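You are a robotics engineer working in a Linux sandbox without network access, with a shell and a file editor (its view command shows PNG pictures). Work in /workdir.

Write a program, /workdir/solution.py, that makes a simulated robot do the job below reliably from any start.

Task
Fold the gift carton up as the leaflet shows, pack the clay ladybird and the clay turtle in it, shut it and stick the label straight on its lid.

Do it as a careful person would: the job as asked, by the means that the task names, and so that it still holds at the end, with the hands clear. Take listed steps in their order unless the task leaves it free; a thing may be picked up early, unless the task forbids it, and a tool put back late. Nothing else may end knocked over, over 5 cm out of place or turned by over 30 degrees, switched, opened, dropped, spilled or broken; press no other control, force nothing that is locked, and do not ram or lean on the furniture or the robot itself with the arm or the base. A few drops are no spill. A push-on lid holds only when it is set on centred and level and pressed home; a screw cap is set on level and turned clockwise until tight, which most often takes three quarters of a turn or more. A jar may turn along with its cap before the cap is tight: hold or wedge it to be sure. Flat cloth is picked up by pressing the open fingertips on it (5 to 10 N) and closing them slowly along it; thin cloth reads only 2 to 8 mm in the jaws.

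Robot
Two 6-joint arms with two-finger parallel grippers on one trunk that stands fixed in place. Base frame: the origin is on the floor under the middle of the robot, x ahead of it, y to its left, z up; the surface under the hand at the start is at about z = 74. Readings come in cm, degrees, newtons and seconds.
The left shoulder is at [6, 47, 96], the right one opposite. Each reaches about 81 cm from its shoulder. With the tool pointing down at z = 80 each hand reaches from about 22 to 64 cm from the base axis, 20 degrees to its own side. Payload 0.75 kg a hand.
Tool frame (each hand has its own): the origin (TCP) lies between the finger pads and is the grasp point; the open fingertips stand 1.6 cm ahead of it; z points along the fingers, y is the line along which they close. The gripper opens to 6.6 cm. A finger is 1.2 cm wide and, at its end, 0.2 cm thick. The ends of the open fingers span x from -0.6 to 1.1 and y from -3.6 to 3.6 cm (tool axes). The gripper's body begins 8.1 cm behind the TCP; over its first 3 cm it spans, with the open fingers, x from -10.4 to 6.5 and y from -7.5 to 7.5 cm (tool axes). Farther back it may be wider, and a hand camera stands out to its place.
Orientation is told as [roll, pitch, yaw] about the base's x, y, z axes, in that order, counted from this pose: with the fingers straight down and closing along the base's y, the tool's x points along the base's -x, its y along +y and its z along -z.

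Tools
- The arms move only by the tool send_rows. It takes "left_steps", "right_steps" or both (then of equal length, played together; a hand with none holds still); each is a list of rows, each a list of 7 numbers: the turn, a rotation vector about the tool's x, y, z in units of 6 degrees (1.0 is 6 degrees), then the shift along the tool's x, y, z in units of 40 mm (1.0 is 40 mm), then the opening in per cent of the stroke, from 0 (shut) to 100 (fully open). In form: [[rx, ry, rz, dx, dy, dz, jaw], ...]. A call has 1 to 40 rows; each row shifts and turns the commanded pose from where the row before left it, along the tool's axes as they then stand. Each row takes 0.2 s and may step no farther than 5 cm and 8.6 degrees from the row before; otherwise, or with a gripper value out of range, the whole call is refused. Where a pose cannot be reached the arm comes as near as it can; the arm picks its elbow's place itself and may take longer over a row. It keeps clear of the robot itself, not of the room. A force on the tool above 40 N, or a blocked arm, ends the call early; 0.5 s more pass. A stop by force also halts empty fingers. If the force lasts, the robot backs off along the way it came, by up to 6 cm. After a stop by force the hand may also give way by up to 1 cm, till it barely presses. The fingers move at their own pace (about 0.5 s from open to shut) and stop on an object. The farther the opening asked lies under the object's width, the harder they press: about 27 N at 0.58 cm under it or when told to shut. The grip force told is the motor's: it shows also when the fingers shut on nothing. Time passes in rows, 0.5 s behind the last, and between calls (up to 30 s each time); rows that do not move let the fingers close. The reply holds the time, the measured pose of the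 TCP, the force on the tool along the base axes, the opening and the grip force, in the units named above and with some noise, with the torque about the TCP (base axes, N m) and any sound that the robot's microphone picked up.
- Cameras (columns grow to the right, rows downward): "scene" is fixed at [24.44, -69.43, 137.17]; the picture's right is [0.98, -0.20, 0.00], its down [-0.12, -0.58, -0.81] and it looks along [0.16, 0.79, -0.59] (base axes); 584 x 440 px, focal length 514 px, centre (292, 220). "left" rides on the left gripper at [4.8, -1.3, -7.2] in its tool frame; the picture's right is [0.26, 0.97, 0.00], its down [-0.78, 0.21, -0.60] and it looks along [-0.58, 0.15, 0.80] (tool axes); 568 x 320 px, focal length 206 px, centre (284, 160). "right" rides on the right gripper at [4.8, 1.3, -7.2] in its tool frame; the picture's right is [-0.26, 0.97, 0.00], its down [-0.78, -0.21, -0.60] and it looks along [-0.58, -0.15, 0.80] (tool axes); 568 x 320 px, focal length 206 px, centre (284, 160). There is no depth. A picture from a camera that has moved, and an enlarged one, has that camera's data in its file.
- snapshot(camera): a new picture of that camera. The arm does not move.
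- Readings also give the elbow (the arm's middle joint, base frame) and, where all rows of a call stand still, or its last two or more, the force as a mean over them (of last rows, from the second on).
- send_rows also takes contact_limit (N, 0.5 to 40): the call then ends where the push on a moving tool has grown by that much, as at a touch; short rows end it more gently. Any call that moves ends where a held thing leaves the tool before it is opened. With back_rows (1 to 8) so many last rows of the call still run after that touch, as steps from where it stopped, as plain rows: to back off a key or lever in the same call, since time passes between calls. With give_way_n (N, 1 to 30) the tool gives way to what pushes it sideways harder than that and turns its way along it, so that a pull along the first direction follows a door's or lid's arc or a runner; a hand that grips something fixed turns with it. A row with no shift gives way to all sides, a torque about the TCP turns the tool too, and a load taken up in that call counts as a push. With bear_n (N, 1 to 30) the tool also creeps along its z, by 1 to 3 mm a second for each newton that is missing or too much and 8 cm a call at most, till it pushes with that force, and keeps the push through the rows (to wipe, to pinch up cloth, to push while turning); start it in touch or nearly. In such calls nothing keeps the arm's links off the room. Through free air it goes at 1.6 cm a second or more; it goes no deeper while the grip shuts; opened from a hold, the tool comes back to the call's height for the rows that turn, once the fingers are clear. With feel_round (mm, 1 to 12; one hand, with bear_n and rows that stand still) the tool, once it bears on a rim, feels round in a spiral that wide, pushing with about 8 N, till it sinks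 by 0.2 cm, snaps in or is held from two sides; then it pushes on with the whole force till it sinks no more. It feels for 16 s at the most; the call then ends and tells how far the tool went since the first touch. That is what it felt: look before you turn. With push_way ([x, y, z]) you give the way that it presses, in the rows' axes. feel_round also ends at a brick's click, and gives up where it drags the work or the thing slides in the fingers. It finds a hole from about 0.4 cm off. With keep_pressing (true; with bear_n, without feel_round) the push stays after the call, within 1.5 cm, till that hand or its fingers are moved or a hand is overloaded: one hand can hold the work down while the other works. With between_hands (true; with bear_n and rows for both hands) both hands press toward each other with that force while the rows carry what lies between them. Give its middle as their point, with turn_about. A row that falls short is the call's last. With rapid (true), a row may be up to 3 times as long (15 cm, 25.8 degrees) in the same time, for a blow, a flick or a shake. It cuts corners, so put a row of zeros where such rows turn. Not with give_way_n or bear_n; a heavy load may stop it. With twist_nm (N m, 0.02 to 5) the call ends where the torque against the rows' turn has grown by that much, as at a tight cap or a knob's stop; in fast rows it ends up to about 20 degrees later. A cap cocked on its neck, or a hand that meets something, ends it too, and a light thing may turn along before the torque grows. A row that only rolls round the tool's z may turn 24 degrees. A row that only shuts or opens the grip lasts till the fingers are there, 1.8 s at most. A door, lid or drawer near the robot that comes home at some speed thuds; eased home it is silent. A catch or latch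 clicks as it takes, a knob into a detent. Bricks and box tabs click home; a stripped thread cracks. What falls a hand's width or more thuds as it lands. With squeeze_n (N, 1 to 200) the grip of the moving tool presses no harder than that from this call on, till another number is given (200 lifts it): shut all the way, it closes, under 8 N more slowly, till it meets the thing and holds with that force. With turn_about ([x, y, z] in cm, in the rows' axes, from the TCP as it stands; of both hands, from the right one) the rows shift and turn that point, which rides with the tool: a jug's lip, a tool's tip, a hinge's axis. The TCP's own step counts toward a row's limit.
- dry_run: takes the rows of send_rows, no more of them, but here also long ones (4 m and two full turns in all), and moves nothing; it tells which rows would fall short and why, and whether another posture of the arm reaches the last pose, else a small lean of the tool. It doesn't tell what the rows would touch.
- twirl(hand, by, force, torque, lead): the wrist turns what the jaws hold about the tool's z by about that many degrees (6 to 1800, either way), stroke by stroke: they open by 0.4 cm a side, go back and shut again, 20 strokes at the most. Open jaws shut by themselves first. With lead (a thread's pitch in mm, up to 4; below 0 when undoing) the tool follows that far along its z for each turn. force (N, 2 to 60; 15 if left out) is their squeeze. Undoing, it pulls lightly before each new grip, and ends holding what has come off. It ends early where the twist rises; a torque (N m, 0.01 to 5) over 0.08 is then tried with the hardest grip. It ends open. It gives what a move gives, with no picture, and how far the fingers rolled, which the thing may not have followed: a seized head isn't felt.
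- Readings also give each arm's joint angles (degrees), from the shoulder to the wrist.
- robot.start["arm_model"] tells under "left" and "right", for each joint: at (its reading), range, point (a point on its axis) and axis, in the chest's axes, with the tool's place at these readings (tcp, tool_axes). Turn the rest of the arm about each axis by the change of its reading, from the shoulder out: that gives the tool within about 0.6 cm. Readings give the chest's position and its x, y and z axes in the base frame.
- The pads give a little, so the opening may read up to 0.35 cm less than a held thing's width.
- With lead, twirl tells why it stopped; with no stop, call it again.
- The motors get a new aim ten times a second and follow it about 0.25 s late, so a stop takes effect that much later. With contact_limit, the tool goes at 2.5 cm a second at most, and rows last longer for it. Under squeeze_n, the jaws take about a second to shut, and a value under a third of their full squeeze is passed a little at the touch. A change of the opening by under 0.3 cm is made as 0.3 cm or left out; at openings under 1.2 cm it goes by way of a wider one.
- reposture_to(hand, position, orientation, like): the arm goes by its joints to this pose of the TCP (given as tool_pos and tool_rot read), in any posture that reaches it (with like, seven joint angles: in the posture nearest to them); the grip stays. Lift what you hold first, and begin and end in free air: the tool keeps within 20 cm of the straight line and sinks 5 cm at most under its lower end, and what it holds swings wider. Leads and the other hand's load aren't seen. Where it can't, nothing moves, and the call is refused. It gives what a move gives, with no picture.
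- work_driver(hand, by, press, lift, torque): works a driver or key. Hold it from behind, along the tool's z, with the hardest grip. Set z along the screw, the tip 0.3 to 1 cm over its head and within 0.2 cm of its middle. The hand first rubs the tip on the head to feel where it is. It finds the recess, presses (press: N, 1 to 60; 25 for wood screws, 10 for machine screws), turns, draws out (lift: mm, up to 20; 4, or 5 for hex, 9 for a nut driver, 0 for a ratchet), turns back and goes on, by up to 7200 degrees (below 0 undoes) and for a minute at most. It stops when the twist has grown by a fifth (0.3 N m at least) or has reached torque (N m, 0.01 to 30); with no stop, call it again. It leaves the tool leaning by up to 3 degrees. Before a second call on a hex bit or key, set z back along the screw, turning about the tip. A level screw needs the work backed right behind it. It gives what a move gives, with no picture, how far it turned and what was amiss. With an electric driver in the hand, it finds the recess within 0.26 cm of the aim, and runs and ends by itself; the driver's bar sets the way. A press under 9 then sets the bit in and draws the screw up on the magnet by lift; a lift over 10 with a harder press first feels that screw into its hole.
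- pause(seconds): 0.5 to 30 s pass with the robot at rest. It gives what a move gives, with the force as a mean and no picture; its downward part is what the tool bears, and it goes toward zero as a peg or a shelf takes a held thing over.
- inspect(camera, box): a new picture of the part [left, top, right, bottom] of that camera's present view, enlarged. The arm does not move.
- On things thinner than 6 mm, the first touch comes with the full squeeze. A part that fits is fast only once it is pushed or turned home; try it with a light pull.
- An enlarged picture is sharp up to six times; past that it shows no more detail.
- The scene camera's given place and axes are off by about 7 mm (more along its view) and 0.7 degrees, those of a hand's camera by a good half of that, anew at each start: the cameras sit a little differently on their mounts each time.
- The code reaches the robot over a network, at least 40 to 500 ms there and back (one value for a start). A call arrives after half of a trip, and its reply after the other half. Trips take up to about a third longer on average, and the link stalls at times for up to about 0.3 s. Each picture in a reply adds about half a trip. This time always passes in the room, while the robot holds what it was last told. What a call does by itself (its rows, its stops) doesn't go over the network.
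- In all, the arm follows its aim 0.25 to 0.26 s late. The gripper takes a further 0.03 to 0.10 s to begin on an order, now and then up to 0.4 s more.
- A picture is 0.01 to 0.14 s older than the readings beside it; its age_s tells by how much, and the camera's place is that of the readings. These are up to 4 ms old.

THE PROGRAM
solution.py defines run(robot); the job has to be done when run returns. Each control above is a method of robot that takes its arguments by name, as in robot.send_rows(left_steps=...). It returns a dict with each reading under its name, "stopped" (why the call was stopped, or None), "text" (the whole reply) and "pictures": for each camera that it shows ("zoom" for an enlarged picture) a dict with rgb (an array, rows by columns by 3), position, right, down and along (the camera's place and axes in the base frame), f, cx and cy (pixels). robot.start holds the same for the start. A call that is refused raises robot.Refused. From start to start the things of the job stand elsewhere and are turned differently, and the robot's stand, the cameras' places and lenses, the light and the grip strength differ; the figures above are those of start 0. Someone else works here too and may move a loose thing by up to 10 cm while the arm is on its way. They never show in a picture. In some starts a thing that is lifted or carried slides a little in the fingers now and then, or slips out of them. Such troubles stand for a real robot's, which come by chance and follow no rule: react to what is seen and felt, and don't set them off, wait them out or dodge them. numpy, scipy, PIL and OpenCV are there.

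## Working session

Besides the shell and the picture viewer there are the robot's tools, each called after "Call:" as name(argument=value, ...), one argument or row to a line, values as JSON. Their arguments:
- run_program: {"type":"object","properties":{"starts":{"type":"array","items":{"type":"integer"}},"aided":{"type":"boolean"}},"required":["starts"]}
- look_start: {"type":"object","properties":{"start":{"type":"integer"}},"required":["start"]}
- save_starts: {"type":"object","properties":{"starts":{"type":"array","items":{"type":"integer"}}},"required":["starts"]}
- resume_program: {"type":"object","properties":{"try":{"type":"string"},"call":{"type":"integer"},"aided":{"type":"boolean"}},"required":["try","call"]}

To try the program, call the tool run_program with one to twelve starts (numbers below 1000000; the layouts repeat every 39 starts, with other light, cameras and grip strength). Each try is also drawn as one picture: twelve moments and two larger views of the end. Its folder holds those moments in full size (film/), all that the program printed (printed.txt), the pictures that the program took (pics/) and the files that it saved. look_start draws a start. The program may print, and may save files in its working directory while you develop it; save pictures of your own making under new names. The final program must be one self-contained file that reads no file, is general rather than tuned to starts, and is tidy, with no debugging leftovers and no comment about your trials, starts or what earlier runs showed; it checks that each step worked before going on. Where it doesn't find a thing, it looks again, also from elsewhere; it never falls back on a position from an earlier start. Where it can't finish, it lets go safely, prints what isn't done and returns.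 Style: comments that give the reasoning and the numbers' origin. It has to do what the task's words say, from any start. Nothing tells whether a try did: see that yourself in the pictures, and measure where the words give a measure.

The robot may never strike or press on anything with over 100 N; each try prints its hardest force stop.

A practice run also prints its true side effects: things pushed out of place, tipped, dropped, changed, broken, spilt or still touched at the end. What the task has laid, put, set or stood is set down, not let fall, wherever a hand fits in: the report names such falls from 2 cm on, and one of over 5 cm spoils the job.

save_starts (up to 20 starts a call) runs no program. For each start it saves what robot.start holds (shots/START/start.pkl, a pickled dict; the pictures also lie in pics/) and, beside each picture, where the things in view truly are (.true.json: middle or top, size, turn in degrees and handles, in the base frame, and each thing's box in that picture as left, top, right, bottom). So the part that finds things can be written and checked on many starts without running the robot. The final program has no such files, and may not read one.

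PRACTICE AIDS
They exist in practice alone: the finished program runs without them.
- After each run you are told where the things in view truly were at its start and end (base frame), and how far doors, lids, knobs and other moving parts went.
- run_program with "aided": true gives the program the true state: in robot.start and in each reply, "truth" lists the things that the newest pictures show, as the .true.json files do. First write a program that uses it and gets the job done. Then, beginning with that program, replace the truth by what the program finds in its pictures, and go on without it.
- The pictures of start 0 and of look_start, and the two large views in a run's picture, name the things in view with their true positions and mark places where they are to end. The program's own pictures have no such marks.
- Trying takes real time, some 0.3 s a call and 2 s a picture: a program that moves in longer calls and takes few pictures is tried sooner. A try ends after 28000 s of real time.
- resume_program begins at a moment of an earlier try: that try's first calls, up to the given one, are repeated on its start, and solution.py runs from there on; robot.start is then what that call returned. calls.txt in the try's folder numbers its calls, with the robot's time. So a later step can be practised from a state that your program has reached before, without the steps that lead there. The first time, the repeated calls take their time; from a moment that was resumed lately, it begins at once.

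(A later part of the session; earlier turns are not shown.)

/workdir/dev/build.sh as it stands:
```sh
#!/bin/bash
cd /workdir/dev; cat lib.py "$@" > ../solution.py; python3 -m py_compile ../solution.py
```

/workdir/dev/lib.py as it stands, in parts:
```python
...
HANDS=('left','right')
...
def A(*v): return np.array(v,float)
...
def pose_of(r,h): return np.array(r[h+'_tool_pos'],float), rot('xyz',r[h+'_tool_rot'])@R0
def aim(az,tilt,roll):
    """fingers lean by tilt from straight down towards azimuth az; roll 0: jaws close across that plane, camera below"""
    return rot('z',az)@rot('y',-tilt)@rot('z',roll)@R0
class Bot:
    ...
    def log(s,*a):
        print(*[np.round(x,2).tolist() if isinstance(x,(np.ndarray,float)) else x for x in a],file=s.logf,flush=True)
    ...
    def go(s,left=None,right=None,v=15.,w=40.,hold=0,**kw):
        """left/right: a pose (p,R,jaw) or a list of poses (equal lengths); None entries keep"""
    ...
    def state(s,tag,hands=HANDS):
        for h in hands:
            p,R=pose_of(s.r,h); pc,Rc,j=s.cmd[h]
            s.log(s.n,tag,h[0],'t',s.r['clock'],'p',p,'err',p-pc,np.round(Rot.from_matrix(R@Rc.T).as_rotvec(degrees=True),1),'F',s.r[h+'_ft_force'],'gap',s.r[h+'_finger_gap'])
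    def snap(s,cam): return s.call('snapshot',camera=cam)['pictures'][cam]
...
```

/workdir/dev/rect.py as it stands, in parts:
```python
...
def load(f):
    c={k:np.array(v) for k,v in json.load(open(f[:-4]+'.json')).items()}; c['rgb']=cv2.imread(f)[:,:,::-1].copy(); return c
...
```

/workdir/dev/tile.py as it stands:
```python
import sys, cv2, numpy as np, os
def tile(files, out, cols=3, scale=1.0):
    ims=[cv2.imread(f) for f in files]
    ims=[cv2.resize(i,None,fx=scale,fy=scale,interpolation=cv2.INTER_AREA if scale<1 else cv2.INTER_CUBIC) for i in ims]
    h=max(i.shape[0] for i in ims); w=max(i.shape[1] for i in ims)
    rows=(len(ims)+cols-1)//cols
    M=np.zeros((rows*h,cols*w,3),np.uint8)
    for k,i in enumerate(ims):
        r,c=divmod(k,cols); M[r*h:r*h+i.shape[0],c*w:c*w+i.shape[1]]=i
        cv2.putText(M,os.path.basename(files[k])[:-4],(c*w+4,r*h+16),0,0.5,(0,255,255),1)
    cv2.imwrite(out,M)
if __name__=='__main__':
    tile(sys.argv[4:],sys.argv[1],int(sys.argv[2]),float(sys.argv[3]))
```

View /workdir/dev/v.png

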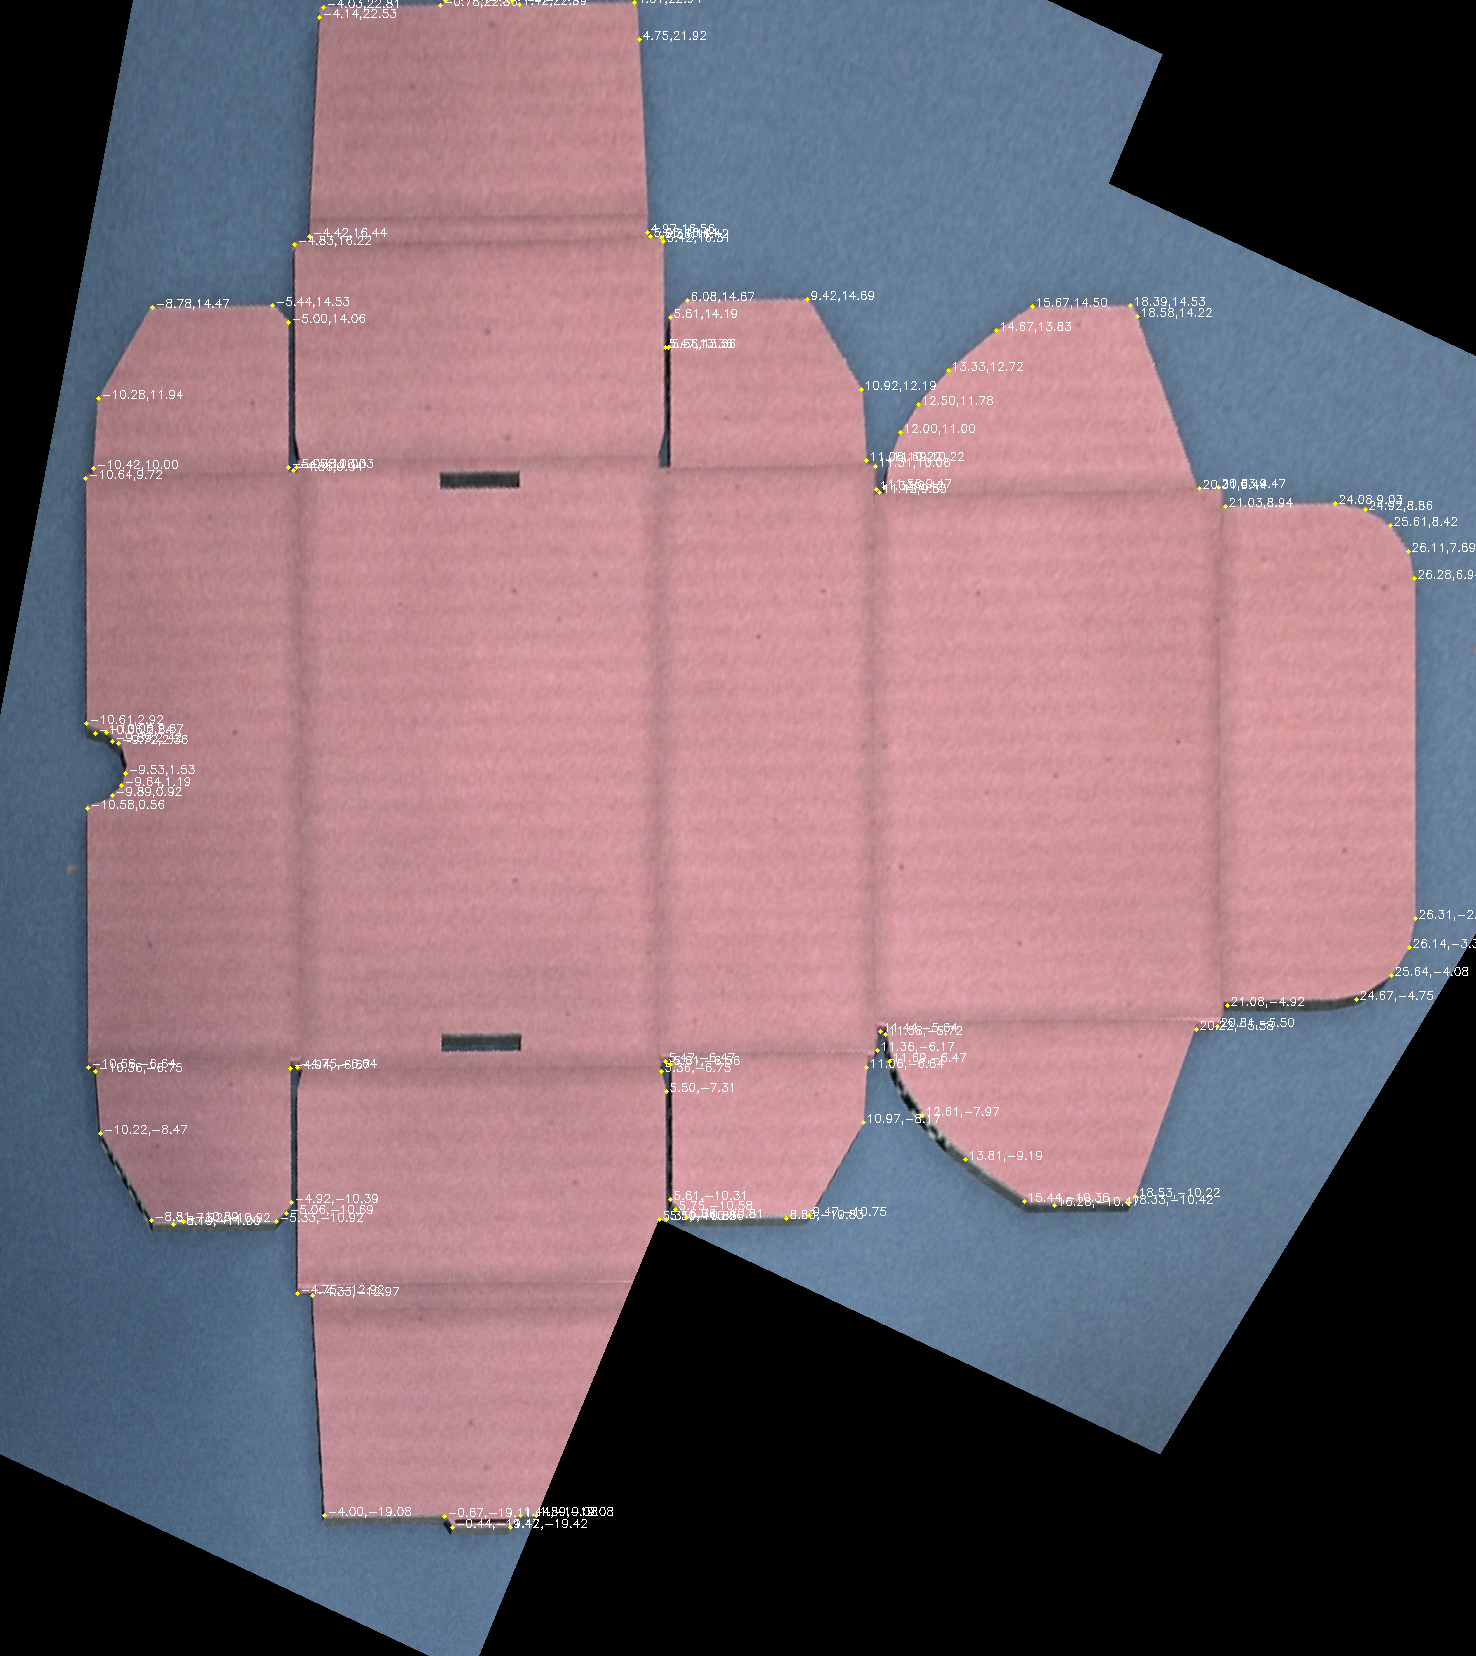

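```bash
cd /workdir; cat > dev/kin.py <<'E'
SIDE={'left':1.,'right':-1.}
SHOULDER={h:A(6,47*SIDE[h],96) for h in HANDS}
def Rz(d): c,s=np.cos(np.radians(d)),np.sin(np.radians(d)); return np.array([[c,-s,0],[s,c,0],[0,0,1.]])
def Ry(d): c,s=np.cos(np.radians(d)),np.sin(np.radians(d)); return np.array([[c,0,s],[0,1.,0],[-s,0,c]])
def Rx(d): c,s=np.cos(np.radians(d)),np.sin(np.radians(d)); return np.array([[1.,0,0],[0,c,-s],[0,s,c]])
def fk(h,q,full=False):
    R1=Rz(q[0]); R2=R1@Ry(q[1]); R3=R2@Ry(q[2]); R4=R3@Rz(q[3]); R5=R4@Ry(q[4]); R6=R5@Rz(q[5])
    S=SHOULDER[h]; E=S+R2@A(5.955,0,30); W=E+30*R3[:,2]; T=W+19.97*R6[:,2]
    if full: return T,R6,np.array([S,S,E,W,W,W]),np.array([R1[:,2],R2[:,1],R3[:,1],R4[:,2],R5[:,1],R6[:,2]])
    return T,R6
def ik(h,p,R):
    d=p-19.97*R[:,2]-SHOULDER[h]; az=np.degrees(np.arctan2(d[1],d[0])); D=np.linalg.norm(d); U=np.hypot(5.955,30); off=np.degrees(np.arctan2(5.955,30))
    a=np.degrees(np.arccos(np.clip((U*U+D*D-900)/(2*U*D),-1,1))); e=np.degrees(np.arccos(np.clip((D*D-U*U-900)/(60*U),-1,1)))
    q1=np.degrees(np.arccos(d[2]/D))-a-off; q2=e+off
    M=(Rz(az)@Ry(q1+q2)).T@R
    return A(az,q1,q2,np.degrees(np.arctan2(M[1,2],M[0,2])),np.degrees(np.arccos(np.clip(M[2,2],-1,1))),np.degrees(np.arctan2(M[2,1],-M[2,0]))),D
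def reach_ok(h,p,R):
    q,D=ik(h,p,R); return D<58.5 and q[1]<68 and 12<q[4]<123 and abs(q[5])<170 and abs(q[3])<150 and q[2]<172
def joints(r,h):
    j=r[h+'_joint angles']; s=-SIDE[h]; return A(s*j[0],j[1],j[3],s*j[4],j[5],s*j[6])
def azim(h,p): d=p-SHOULDER[h]; return np.degrees(np.arctan2(d[1],d[0]))
def park(h): return (A(30,36*SIDE[h],100),aim(-25*SIDE[h],10,0),None)
E
cat > dev/e2.py <<'E'
def run(robot):
    b=Bot(robot); b.scene=robot.start['pictures']['scene']
    C=np.array(b.truth['gift carton']['centre'])
    rng=np.random.default_rng(1); shots=[]
    b.go(left=park('left'),right=park('right'),v=20)
    for h in HANDS:
        for roll in np.linspace(-150,150,22):
            for _ in range(20000):
                p=C+A(rng.uniform(-8,14),rng.uniform(-6,18)*SIDE[h],rng.uniform(5,14))
                R=aim(azim(h,p)+rng.uniform(-50,50),rng.uniform(-25,50),0); 
                R=R@Rz(roll-ik(h,p,R)[0][5])
                cam=p+R@A(4.8,0,-7.2); d=R@A(-.35,0,.93); hit=cam+d*(74.9-cam[2])/d[2]
                if reach_ok(h,p,R) and d[2]<-.6 and np.linalg.norm((hit-C-A(5,0,0))[:2])<8 and (p+R@A(-10.4,0,-8))[2]>82 and (p-10*R[:,2])[0]>27: break
            b.go(**{h:(p,R,100)},hold=3,v=20); b.state('c',[h]); r=b.r
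            c=b.snap(h); shots.append((h,{k:v for k,v in r.items() if k!='truth'},c,b.cmd[h]))
        b.go(**{h:(p+A(0,0,8),R@Rz(-80),100)}); b.go(**{h:park(h)},v=20)
    pickle.dump((b.truth,shots),open('cal.pkl','wb'))
E
dev/build.sh kin.py e2.py; cat > dev/env.py <<'E'
import sys; sys.path.insert(0,'/workdir/dev')
for f in ('lib','kin','vis'):
    try: exec(open(f'/workdir/dev/{f}.py').read())
    except FileNotFoundError: pass
np.set_printoptions(precision=2,suppress=True,linewidth=200)
def readlog(d):
    f=open(d+'/log.pkl','rb'); L=[]
    while True:
        try: L.append(pickle.load(f))
        except EOFError: return L
E
cd dev; python3 -c "
from env import *
for s in range(0,40,6):
  r=pickle.load(open(f'../shots/{s}/start.pkl','rb'))
  for h in HANDS:
    p,R=pose_of(r,h); c=r['pictures'][h]; print(s,ik(h,p,R)[0]-joints(r,h), r['chest position'], r['arm_model'][h]['point'][1], R.T@(c['position']-p),R.T@c['along'],c['f'],c['rgb'].shape)
"
```

```text
0 [-0.02 -0.04 -0.01 -0.   -0.07 -0.02] [0.0, -0.01, 95.99] [6.0, 47.0, 0.0] [ 4.82 -1.3  -7.31] [-0.58  0.15  0.8 ] 206.4 (320, 568, 3)
0 [ 0.07  0.05 -0.06 -0.08 -0.    0.05] [0.0, -0.01, 95.99] [6.0, -47.0, 0.0] [ 4.77  1.22 -7.28] [-0.58 -0.15  0.8 ] 206.4 (320, 568, 3)
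6 [-0.05 -0.07  0.08  0.05 -0.11 -0.05] [-0.0, -0.0, 96.0] [6.0, 47.0, 0.0] [ 4.84 -1.26 -7.34] [-0.58  0.15  0.8 ] 206.4 (320, 568, 3)
6 [-0.01  0.08 -0.03  0.    0.08 -0.01] [-0.0, -0.0, 96.0] [6.0, -47.0, 0.0] [ 4.91  1.31 -7.27] [-0.58 -0.15  0.8 ] 206.4 (320, 568, 3)
12 [-0.01 -0.05 -0.   -0.02  0.   -0.12] [0.01, -0.01, 96.0] [6.0, 47.0, 0.0] [ 4.84 -1.31 -7.34] [-0.58  0.15  0.8 ] 206.4 (320, 568, 3)
12 [ 0.08 -0.02  0.06 -0.05 -0.1   0.07] [0.01, -0.01, 96.0] [6.0, -47.0, 0.0] [ 4.77  1.23 -7.29] [-0.58 -0.15  0.8 ] 206.4 (320, 568, 3)
18 [ 0.    0.01 -0.02  0.01  0.01  0.  ] [0.0, 0.01, 96.0] [6.0, 47.0, 0.0] [ 4.85 -1.27 -7.31] [-0.58  0.15  0.8 ] 206.4 (320, 568, 3)
18 [ 0.02 -0.04  0.05 -0.04 -0.05  0.11] [0.0, 0.01, 96.0] [6.0, -47.0, 0.0] [ 4.65  1.22 -6.98] [-0.58 -0.15  0.8 ] 206.4 (320, 568, 3)
24 [ 0.    0.04 -0.04 -0.04  0.01 -0.06] [-0.0, -0.01, 96.0] [6.0, 47.0, 0.0] [ 4.78 -1.27 -7.36] [-0.58  0.15  0.8 ] 206.4 (320, 568, 3)
24 [ 0.04 -0.01  0.02 -0.04 -0.04  0.14] [-0.0, -0.01, 96.0] [6.0, -47.0, 0.0] [ 4.81  1.33 -7.27] [-0.58 -0.15  0.8 ] 206.4 (320, 568, 3)
30 [ 0.05 -0.05 -0.01  0.06  0.02 -0.05] [0.01, -0.01, 96.0] [6.0, 47.0, 0.0] [ 4.8  -1.31 -7.33] [-0.58  0.15  0.8 ] 206.4 (320, 568, 3)
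30 [-0.01  0.06 -0.04 -0.01  0.02  0.09] [0.01, -0.01, 96.0] [6.0, -47.0, 0.0] [ 4.8   1.27 -7.25] [-0.58 -0.15  0.8 ] 206.4 (320, 568, 3)
36 [-0.06 -0.01  0.04  0.05 -0.07 -0.06] [0.0, -0.0, 96.01] [6.0, 47.0, 0.0] [ 4.83 -1.29 -7.32] [-0.58  0.15  0.8 ] 206.4 (320, 568, 3)
36 [ 0.01 -0.03  0.05 -0.05 -0.06  0.01] [0.0, -0.0, 96.01] [6.0, -47.0, 0.0] [ 4.83  1.26 -7.28] [-0.58 -0.16  0.8 ] 206.4 (320, 568, 3)
```

Call:
run_program(
  starts=[14],
  aided=true,
)

```text
start 14: the program ran to its end; ended at 131 s after 93 calls; force stops 2, the hardest at 52 N; side effects: none; picture: runs/006_start14/film.png
truly, at the start (base frame, cm): gift carton middle [34.0, 3.0, 74.7], turned -90.0 degrees; clay ladybird middle [34.9, 42.2, 75.5], turned -45.0 degrees; gift carton inside top [34.4, 3.0, 74.9], turned -90.0 degrees; clay turtle middle [45.7, 24.5, 75.5], turned 156.0 degrees; label middle [44.5, -29.0, 82.1], turned -90.0 degrees; gift carton left inner wall middle [34.0, 20.8, 74.7], turned to -0.0 degrees (shut 90.0, open 0.0); gift carton left wall top middle [34.0, 17.6, 74.7], turned to -0.0 degrees (shut 90.0, open 0.0); gift carton left back ear middle [41.7, 13.1, 74.7], turned to 0.0 degrees (shut 90.0, open 0.0); gift carton left outer wall middle [34.0, 14.3, 74.7], turned to 0.0 degrees (shut 90.0, open 0.0); gift carton left lid wing middle [49.5, 12.3, 74.7], turned to 0.0 degrees (shut 90.0, open 0.0); gift carton right front ear middle [26.3, -7.1, 74.7], turned to -0.0 degrees (shut 90.0, open 0.0); gift carton right outer wall middle [34.0, -8.3, 74.7], turned to 0.0 degrees (shut 90.0, open 0.0); gift carton front wall middle [26.2, 3.0, 74.7], turned to 0.0 degrees (shut 90.0, open 0.0); gift carton right wall top middle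 [34.0, -11.6, 74.7], turned to -0.0 degrees (shut 90.0, open 0.0); gift carton right inner wall middle [34.0, -14.8, 74.7], turned to -0.0 degrees (shut 90.0, open 0.0); gift carton left front ear middle [26.3, 13.1, 74.7], turned to -0.0 degrees (shut 90.0, open 0.0)
truly, at the end (base frame, cm): gift carton middle [34.2, 5.1, 74.7], turned -95.0 degrees; clay ladybird middle [34.9, 42.2, 75.5], turned -45.0 degrees; gift carton inside top [34.6, 5.1, 74.9], turned -95.0 degrees; clay turtle middle [45.8, 24.6, 75.5], turned 156.0 degrees; label middle [44.6, -29.0, 82.1], turned -90.0 degrees; gift carton left inner wall middle [35.7, 22.8, 74.8], turned to 0.0 degrees (shut 90.0, open 0.0); gift carton left wall top middle [35.4, 19.7, 74.7], turned to 0.0 degrees (shut 90.0, open 0.0); gift carton left outer wall middle [35.1, 16.4, 74.7], turned to 0.0 degrees (shut 90.0, open 0.0); gift carton left front ear middle [27.4, 15.8, 74.8], turned to 0.0 degrees (shut 90.0, open 0.0); gift carton right wall top middle [33.0, -9.4, 74.7], turned to -0.0 degrees (shut 90.0, open 0.0); gift carton right inner wall middle [32.8, -12.6, 74.7], turned to 0.0 degrees (shut 90.0, open 0.0); gift carton right outer wall middle [33.3, -6.1, 74.7], turned to 0.0 degrees (shut 90.0, open 0.0); gift carton left back ear middle [42.7, 14.6, 74.7], turned to 0.0 degrees (shut 90.0, open 0.0); gift carton right back ear middle [41.1, -5.6, 74.7], turned to 0.0 degrees (shut 90.0, open 0.0); gift carton right front ear middle [25.7, -4.3, 74.8], turned to 0.0 degrees (shut 90.0, open 0.0); gift carton right lid wing middle [48.9, -5.5, 74.8], turned to 0.0 degrees (shut 90.0, open 0.0)
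truly, parts that move: gift carton left inner wall turns from 90 (shut) to 0 (open) degrees: -0 at the start, -0 to -0 on the way, 0 at the end; gift carton left wall top turns from 90 (shut) to 0 (open) degrees: -0 at the start, -0 to -0 on the way, 0 at the end; gift carton left back ear turns from 90 (shut) to 0 (open) degrees: 0 at the start, 0 to 0 on the way, 0 at the end; gift carton left outer wall turns from 90 (shut) to 0 (open) degrees: 0 at the start, 0 to 0 on the way, 0 at the end; gift carton left lid wing turns from 90 (shut) to 0 (open) degrees: 0 at the start, 0 to 0 on the way, 0 at the end; gift carton right front ear turns from 90 (shut) to 0 (open) degrees: -0 at the start, -0 to -0 on the way, 0 at the end; gift carton right outer wall turns from 90 (shut) to 0 (open) degrees: 0 at the start, 0 to 0 on the way, 0 at the end; gift carton front wall turns from 90 (shut) to 0 (open) degrees: 0 at the start, 0 to 0 on the way, 0 at the end
```

```bash
cd /workdir; R=$(ls -d runs/* | tail -1); grep -B1 -A1 '!!' $R/log.txt | cut -c1-330; python3 dev/tile.py dev/v.png 6 0.45 $(ls $R/pics/*.png | grep -v 000_)
```

```text
44 c l t 72.1 p [38.35, 7.33, 88.01] err [0.11, 0.17, 0.05] [0.5, -0.4, -0.2] F [-11.7, 12.9, -1.0] gap 6.59
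  !! 48 ['right hand out of reach, approached as far as the arm can: row 19 (row 19: joint 6 at its end (1 is at the shoulder); short by 2.0 cm and 8.0 degrees)']
48 c r t 82.7 p [33.54, -4.36, 88.39] err [-0.61, -5.52, 2.24] [-6.0, -3.9, 22.5] F [-4.7, -9.0, 0.8] gap 6.59
  !! 50 ['right hand out of reach, approached as far as the arm can: row 2 (row 2: joint 6 at its end (1 is at the shoulder); short by 0.7 cm and 3.0 degrees)']
50 c r t 84.1 p [35.33, -6.35, 87.55] err [-0.27, -1.0, 3.36] [-10.6, -9.3, 36.2] F [4.4, 7.1, -1.4] gap 6.59
  !! 52 ['right hand out of reach, approached as far as the arm can: row 1 (row 1: joint 6 at its end (1 is at the shoulder); short by 1.1 cm and 6.0 degrees)']
52 c r t 85.2 p [35.08, -6.37, 87.47] err [-2.85, -6.53, -0.03] [-9.4, -41.1, 68.9] F [-2.4, -3.5, -1.9] gap 6.59
  !! 54 ['right hand out of reach, approached as far as the arm can: row 2 (row 2: joint 6 at its end (1 is at the shoulder); short by 1.9 cm and 7.0 degrees)']
54 c r t 86.6 p [37.22, -5.8, 87.45] err [-1.76, -2.74, 7.41] [-2.8, -20.6, 67.7] F [1.6, 1.5, 3.2] gap 6.59
56 c r t 88.9 p [38.18, -11.23, 93.71] err [2.04, -3.71, 6.25] [-2.8, -19.9, 67.6] F [7.9, 7.6, -2.8] gap 6.59
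  !! 58 ['right hand out of reach, approached as far as the arm can: row 4 (row 4: joint 6 at its end (1 is at the shoulder); short by 0.6 cm and 7.0 degrees)']
58 c r t 90.8 p [39.17, -10.14, 94.42] err [-2.81, -0.94, 8.37] [-6.2, -60.1, 102.4] F [-7.9, -7.5, -1.2] gap 6.59
60 c r t 93.8 p [36.93, -17.47, 79.82] err [5.55, -21.25, -2.85] [-6.6, -60.5, 102.4] F [-0.5, 0.6, 3.5] gap 6.59
  !! 62 ['right hand out of reach, approached as far as the arm can: row 5 (row 5: joint 4 at its end (1 is at the shoulder); short by 0.6 cm and 2.0 degrees)']
62 c r t 95.8 p [36.72, -12.1, 87.65] err [-3.33, -8.45, 2.87] [-6.5, -59.4, 105.7] F [4.7, -3.8, -7.3] gap 6.59
--
72 c r t 107.7 p [42.03, -18.45, 85.99] err [10.97, -13.82, 1.39] [-5.8, -60.9, 104.3] F [-8.6, -2.2, 1.5] gap 6.59
  !! 74 ['right hand out of reach, approached as far as the arm can: row 5 (row 5: joint 6 at its end (1 is at the shoulder); short by 0.4 cm and 3.0 degrees)']
74 c r t 109.6 p [43.39, -20.03, 87.3] err [13.82, -12.32, 0.17] [-4.5, -72.2, 118.3] F [9.2, 3.2, -5.9] gap 6.59
76 c r t 112.2 p [28.73, -16.33, 80.54] err [-11.91, -21.7, -5.97] [-5.8, -73.3, 118.4] F [1.3, 0.6, 1.9] gap 6.59
  !! 78 ['stops so far: 1, the hardest at 52 N', 'stopped in row 4 (right hand): the force on the tool passed its limit at 52 N (the readings are from after the stop); the commanded pose is now the measured one']
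78 c r t 113.8 p [32.13, -17.79, 78.68] err [0.0, 0.0, 0.0] [0.0, 0.0, 0.0] F [4.8, 2.4, -5.4] gap 6.55
  !! 80 ['right hand out of reach, approached as far as the arm can: row 10 (row 10: joint 4 at its end (1 is at the shoulder); short by 1.2 cm and 8.0 degrees)', 'stops so far: 1, the hardest at 52 N']
80 c r t 116.7 p [34.83, -8.81, 80.1] err [-4.74, -13.16, -2.73] [-16.7, -54.0, 75.5] F [-4.3, -3.7, 0.1] gap 6.59
  !! 82 ['right hand out of reach, approached as far as the arm can: row 1 (row 1: joint 4 at its end (1 is at the shoulder); short by 2.0 cm and 8.0 degrees)', 'stops so far: 1, the hardest at 52 N']
82 c r t 117.9 p [34.88, -8.74, 80.15] err [1.8, -12.27, -1.35] [4.2, -48.4, 91.0] F [0.0, -2.2, 3.3] gap 6.59
  !! 84 ['right hand out of reach, approached as far as the arm can: row 1 (row 1: joint 4, 6 at its end (1 is at the shoulder); short by 0.8 cm and 4.0 degrees)', 'stops so far: 1, the hardest at 52 N']
84 c r t 119.0 p [34.74, -8.72, 79.94] err [-11.94, -4.14, -7.86] [-35.9, -107.8, 132.1] F [8.1, -6.4, -5.5] gap 6.59
  !! 86 ['stops so far: 1, the hardest at 52 N']
86 c r t 121.4 p [39.28, -5.94, 77.55] err [-5.78, -7.03, -6.84] [-37.1, -110.5, 124.8] F [-4.6, -3.8, 21.0] gap 6.55
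  !! 88 ['stops so far: 2, the hardest at 52 N', 'stopped in row 4 (right hand): the force on the tool passed its limit at 41 N (the readings are from after the stop); the commanded pose is now the measured one']
88 c r t 123.1 p [44.69, -6.27, 77.95] err [0.0, 0.0, 0.0] [0.0, 0.0, 0.0] F [6.9, 4.6, -4.6] gap 6.59
  !! 90 ['right hand out of reach, approached as far as the arm can: row 4 (row 4: joint 4, 6 at its end (1 is at the shoulder); short by 0.5 cm and 8.0 degrees)', 'stops so far: 2, the hardest at 52 N']
90 c r t 124.8 p [42.95, -5.96, 77.92] err [9.52, -4.46, -4.46] [-42.1, -83.8, 115.8] F [4.9, 3.0, -8.3] gap 6.59
  !! 92 ['stops so far: 2, the hardest at 52 N']
  !! 93 ['right hand out of reach, approached as far as the arm can: row 8 (row 8: joint 6 at its end (1 is at the shoulder); short by 2.1 cm and 2.0 degrees)', 'stops so far: 2, the hardest at 52 N']
```

View /workdir/dev/v.png

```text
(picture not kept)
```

```bash
cd /workdir
cat > dev/vis.py <<'E'
from scipy.optimize import least_squares
from scipy import ndimage
BOARD=74.6
_half=[(-9.65,0),(-9.96,.75),(-10.7,1.08),(-10.7,8.1),(-10.5,8.15),(-10.4,10.05),(-8.95,12.48),(-5.6,12.48),(-5.17,12.05),(-5.0,12.05),(-5.0,14.35),(-4.58,14.4),(-4.25,20.62),(-1.05,20.62),(-.8,20.95),(.8,20.95),(1.05,20.62),(4.25,20.62),(4.58,14.4),(5.0,14.35),(5.0,12.05),(5.17,12.05),(5.6,12.48),(8.95,12.48),(10.45,10.05),(10.6,8.2),(10.85,8.1),(10.95,7.3),(11.2,8.2),(11.55,9.0),(12.05,9.7),(12.85,10.55),(14.15,11.6),(15.0,12.22),(17.9,12.22),(19.65,7.35),(20.3,7.35),(20.4,6.8),(23.5,6.8),(24.2,6.65),(24.93,6.15),(25.43,5.4),(25.6,4.7)]
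OUTLINE=np.array(_half+[(x,-y) for x,y in _half[:0:-1]])
def outline_samples(poly,step=.35):
    P,N=[],[]
    for a,b in zip(poly,np.roll(poly,-1,0)):
        L=np.linalg.norm(b-a)
        if L<.75: continue
        t=(b-a)/L
        for s in np.linspace(.3,L-.3,max(1,int(L/step))): P.append(a+s*t); N.append((-t[1],t[0]))
    return np.c_[P,np.zeros(len(P))],np.c_[N,np.zeros(len(P))]
class Cam:
    def __init__(s,c):
        s.rgb=c['rgb']; s.p=np.array(c['position'],float); M=np.stack([c['right'],c['down'],c['along']],1); u,_,v=np.linalg.svd(M); s.R=u@v
        s.f=float(c['f']); s.c=A(c['cx'],c['cy'])-.5
    def proj(s,P,p=None,R=None):
        d=(P-(s.p if p is None else p))@(s.R if R is None else R); return s.c+s.f*d[...,:2]/np.maximum(d[...,2:],1e-3)
    def ray(s,uv):
        uv=np.asarray(uv,float); return np.concatenate([(uv-s.c)/s.f,np.ones(uv.shape[:-1]+(1,))],-1)@s.R.T
    def hit(s,uv,z):
        d=s.ray(uv); return s.p+d*((z-s.p[2])/d[...,2:])
def sample(im,uv): return cv2.remap(im,uv[...,0].astype(np.float32),uv[...,1].astype(np.float32),cv2.INTER_LINEAR,borderMode=cv2.BORDER_CONSTANT)
def is_pink(c): r,g,b=c[...,0],c[...,1],c[...,2]; return (r>1.17*g)&(r<2.1*g)&(b>.88*g)&(r>45)&(r>1.05*b)
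def is_blue(c): r,g,b=c[...,0],c[...,1],c[...,2]; return (b>1.15*r)&(g>1.03*r)&(b>35)
def edges(cam,P,N,reach,p=None,R=None):
    im=cam.rgb.astype(np.float32); H,W=im.shape[:2]
    uv=cam.proj(P,p,R); t=cam.proj(P+.05*np.cross(N,A(0,0,1)),p,R)-uv; o=cam.proj(P+.05*N,p,R)-uv
    n=t[:,::-1]*A(1,-1); n/=np.linalg.norm(n,axis=1,keepdims=True)+1e-9; n*=np.sign((n*o).sum(1))[:,None]
    s=np.arange(-reach-5,reach+5.1,.5); pts=uv[:,None]+s[None,:,None]*n[:,None]
    col=sample(im,np.clip(pts,-10,2000)); red=ndimage.gaussian_filter1d(col[...,0]-.5*col[...,2],1.5,axis=1,order=1)
    pk=is_pink(col); bl=is_blue(col)
    ok=np.roll(pk,5,1)&np.roll(pk,8,1)&(np.roll(bl,-6,1)|np.roll(bl,-10,1))&~np.roll(pk,-8,1); ok[:,:10]=False; ok[:,-10:]=False
    sc=np.where(ok,-red,0)*np.exp(-.5*(s/reach)**2); k=sc.argmax(1); i=np.arange(len(P)); good=sc[i,k]>1.5
    k=np.clip(k,1,len(s)-2); a,b,c=red[i,k-1],red[i,k],red[i,k+1]; off=s[k]+.5*np.clip(.5*(a-c)/(a-2*b+c+1e-9),-1,1)
    return good,uv+off[:,None]*n,n
def fit_cam(cam,P,N,p=None,R=None,reaches=(30,20,12,6,3,3)):
    p0,R0_=(cam.p,cam.R) if p is None else (p,R); x=np.zeros(6)
    def pose(x): return p0+x[:3],Rot.from_rotvec(x[3:],degrees=True).as_matrix()@R0_
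    for reach in reaches:
        g,e,n=edges(cam,P,N,reach,*pose(x))
        def res(x): return np.r_[((cam.proj(P[g],*pose(x))-e[g])*n[g]).sum(1),x*A(1,1,1,.4,.4,.4)*reach/10]
        sol=least_squares(res,x,loss='cauchy',f_scale=reach/6); x=sol.x
    return (*pose(x),P[g],e[g],n[g],sol.fun[:-6],np.sqrt(np.diag(np.linalg.inv(sol.jac.T@sol.jac))))
E
cat > dev/a1.py <<'E'
from env import *
T,shots=pickle.load(open(sys.argv[1]+'/cal.pkl','rb'))
P,N=outline_samples(OUTLINE); P=P+A(34,3,74.9)
out=[];ims=[]
for h,r,c,cmd in shots[:22]:
    cam=Cam(c); p,R,Pg,e,n,res,sd=fit_cam(cam,P,N)
    tp,tR=pose_of(r,h); dR=R@cam.R.T
    tcp=p+dR@(tp-cam.p)
    q=ik(h,tp,tR)[0]; Z=Rz(q[0])
    print(q.round(),len(e),'%.2f'%np.median(abs(res)),'dtcp',Z.T@(tcp-tp),'dR',Z.T@Rot.from_matrix(dR).as_rotvec(degrees=True),sd[[0,1,2]].max().round(2))
    out.append((h,r,cam,Pg,e,n,p,R,cmd))
    im=cam.rgb[:,:,::-1].copy()
    for u in cam.proj(P,p,R): 
        if abs(u).max()<1000: cv2.circle(im,(int(round(u[0])),int(round(u[1]))),0,(0,255,255),-1)
    ims.append(im)
pickle.dump(out,open('fit1.pkl','wb'))
cv2.imwrite('v.png',np.vstack([np.hstack(ims[i*6:i*6+6:3]) for i in range(3)]))
E
cd dev; time python3 a1.py ../runs/006_start14
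```

```text
[ -58.   54.   47.    3.   84. -150.] 136 0.25 dtcp [-0.02  0.42 -0.73] dR [ 1.35 -0.43 -1.34] 0.25
[ -34.   33.  107.  -84.   32. -136.] 176 0.12 dtcp [-0.45 -0.16 -1.06] dR [ 1.6  -0.41 -0.95] 0.04
[ -60.   37.   77.   15.   49. -122.] 170 0.16 dtcp [ 0.42  0.26 -0.27] dR [ 1.05 -0.6  -1.64] 0.09
[ -41.   23.  107.  -49.   34. -108.] 161 0.21 dtcp [ 0.16  0.25 -0.81] dR [ 1.45 -0.66 -1.01] 0.09
[-57.  16. 109.  -4.  37. -93.] 183 0.19 dtcp [ 0.53  0.18 -0.6 ] dR [ 1.37 -0.67 -1.56] 0.09
[-45.  31.  92. -40.  33. -79.] 207 0.14 dtcp [ 0.41  0.07 -0.56] dR [ 1.71 -0.71 -1.07] 0.05
[-67.  35.  90.  26.  34. -65.] 170 0.11 dtcp [ 0.86 -0.35 -0.34] dR [ 1.18  0.13 -1.36] 0.13
[-60.  50.  57.   1.  74. -50.] 139 0.10 dtcp [ 0.61 -0.24 -0.64] dR [ 1.2  -0.27 -1.15] 0.2
[-62.  14. 116.  44.  29. -36.] 186 0.15 dtcp [ 0.63 -0.69 -0.56] dR [ 1.11  0.17 -1.57] 0.12
[-45.  18. 117. -83.  30. -21.] 223 0.17 dtcp [ 0.37 -0.05 -0.64] dR [ 1.73 -0.41 -0.93] 0.08
[-48.  44.  61.  -1.  71.  -7.] 116 0.12 dtcp [ 0.49 -0.63 -0.44] dR [ 1.32  0.09 -0.86] 0.18
[-56.  44.  66.   5.  77.   7.] 191 0.15 dtcp [ 0.2  -0.57 -0.75] dR [ 1.5  -0.44 -1.33] 0.07
[-58.  47.  66.   8.  51.  21.] 113 0.08 dtcp [ 0.12 -0.6  -0.57] dR [ 1.31 -0.25 -1.7 ] 0.11
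[-36.  51.  48. -14. 100.  35.] 214 0.16 dtcp [-0.22 -0.76 -0.5 ] dR [ 1.38 -0.81 -0.85] 0.06
[-63.  32. 100.  24.  30.  50.] 137 0.12 dtcp [ 0.01 -0.55 -0.79] dR [ 1.2  -0.34 -1.54] 0.14
[-59.  51.  59.  -3.  65.  64.] 123 0.18 dtcp [-0.15 -0.51 -0.71] dR [ 1.4  -0.56 -1.08] 0.11
[-51.  28.  93.  -2.  56.  78.] 160 0.12 dtcp [-0.25 -0.36 -0.62] dR [ 1.32 -0.5  -1.39] 0.08
[-52.  38.  79.  -3.  41.  92.] 149 0.16 dtcp [-0.4  -0.47 -0.69] dR [ 1.8  -0.82 -0.83] 0.17
[-56.  51.  51.   7.  95. 107.] 156 0.19 dtcp [-0.4  -0.07 -0.48] dR [ 1.22 -0.44 -1.37] 0.14
[-48.  45.  65.  -0.  73. 121.] 180 0.23 dtcp [-0.46 -0.07 -0.55] dR [ 1.38 -0.66 -1.09] 0.07
[-62.  25. 105.  24.  34. 136.] 116 0.15 dtcp [-0.14  0.28 -0.61] dR [ 0.79 -0.46 -1.64] 0.08
[-49.  42.  61.  -4.  84. 150.] 162 0.21 dtcp [-0.46  0.06 -0.55] dR [ 1.6  -0.97 -0.97] 0.12
real	0m1.240s
user	0m1.135s
sys	0m0.201s
```

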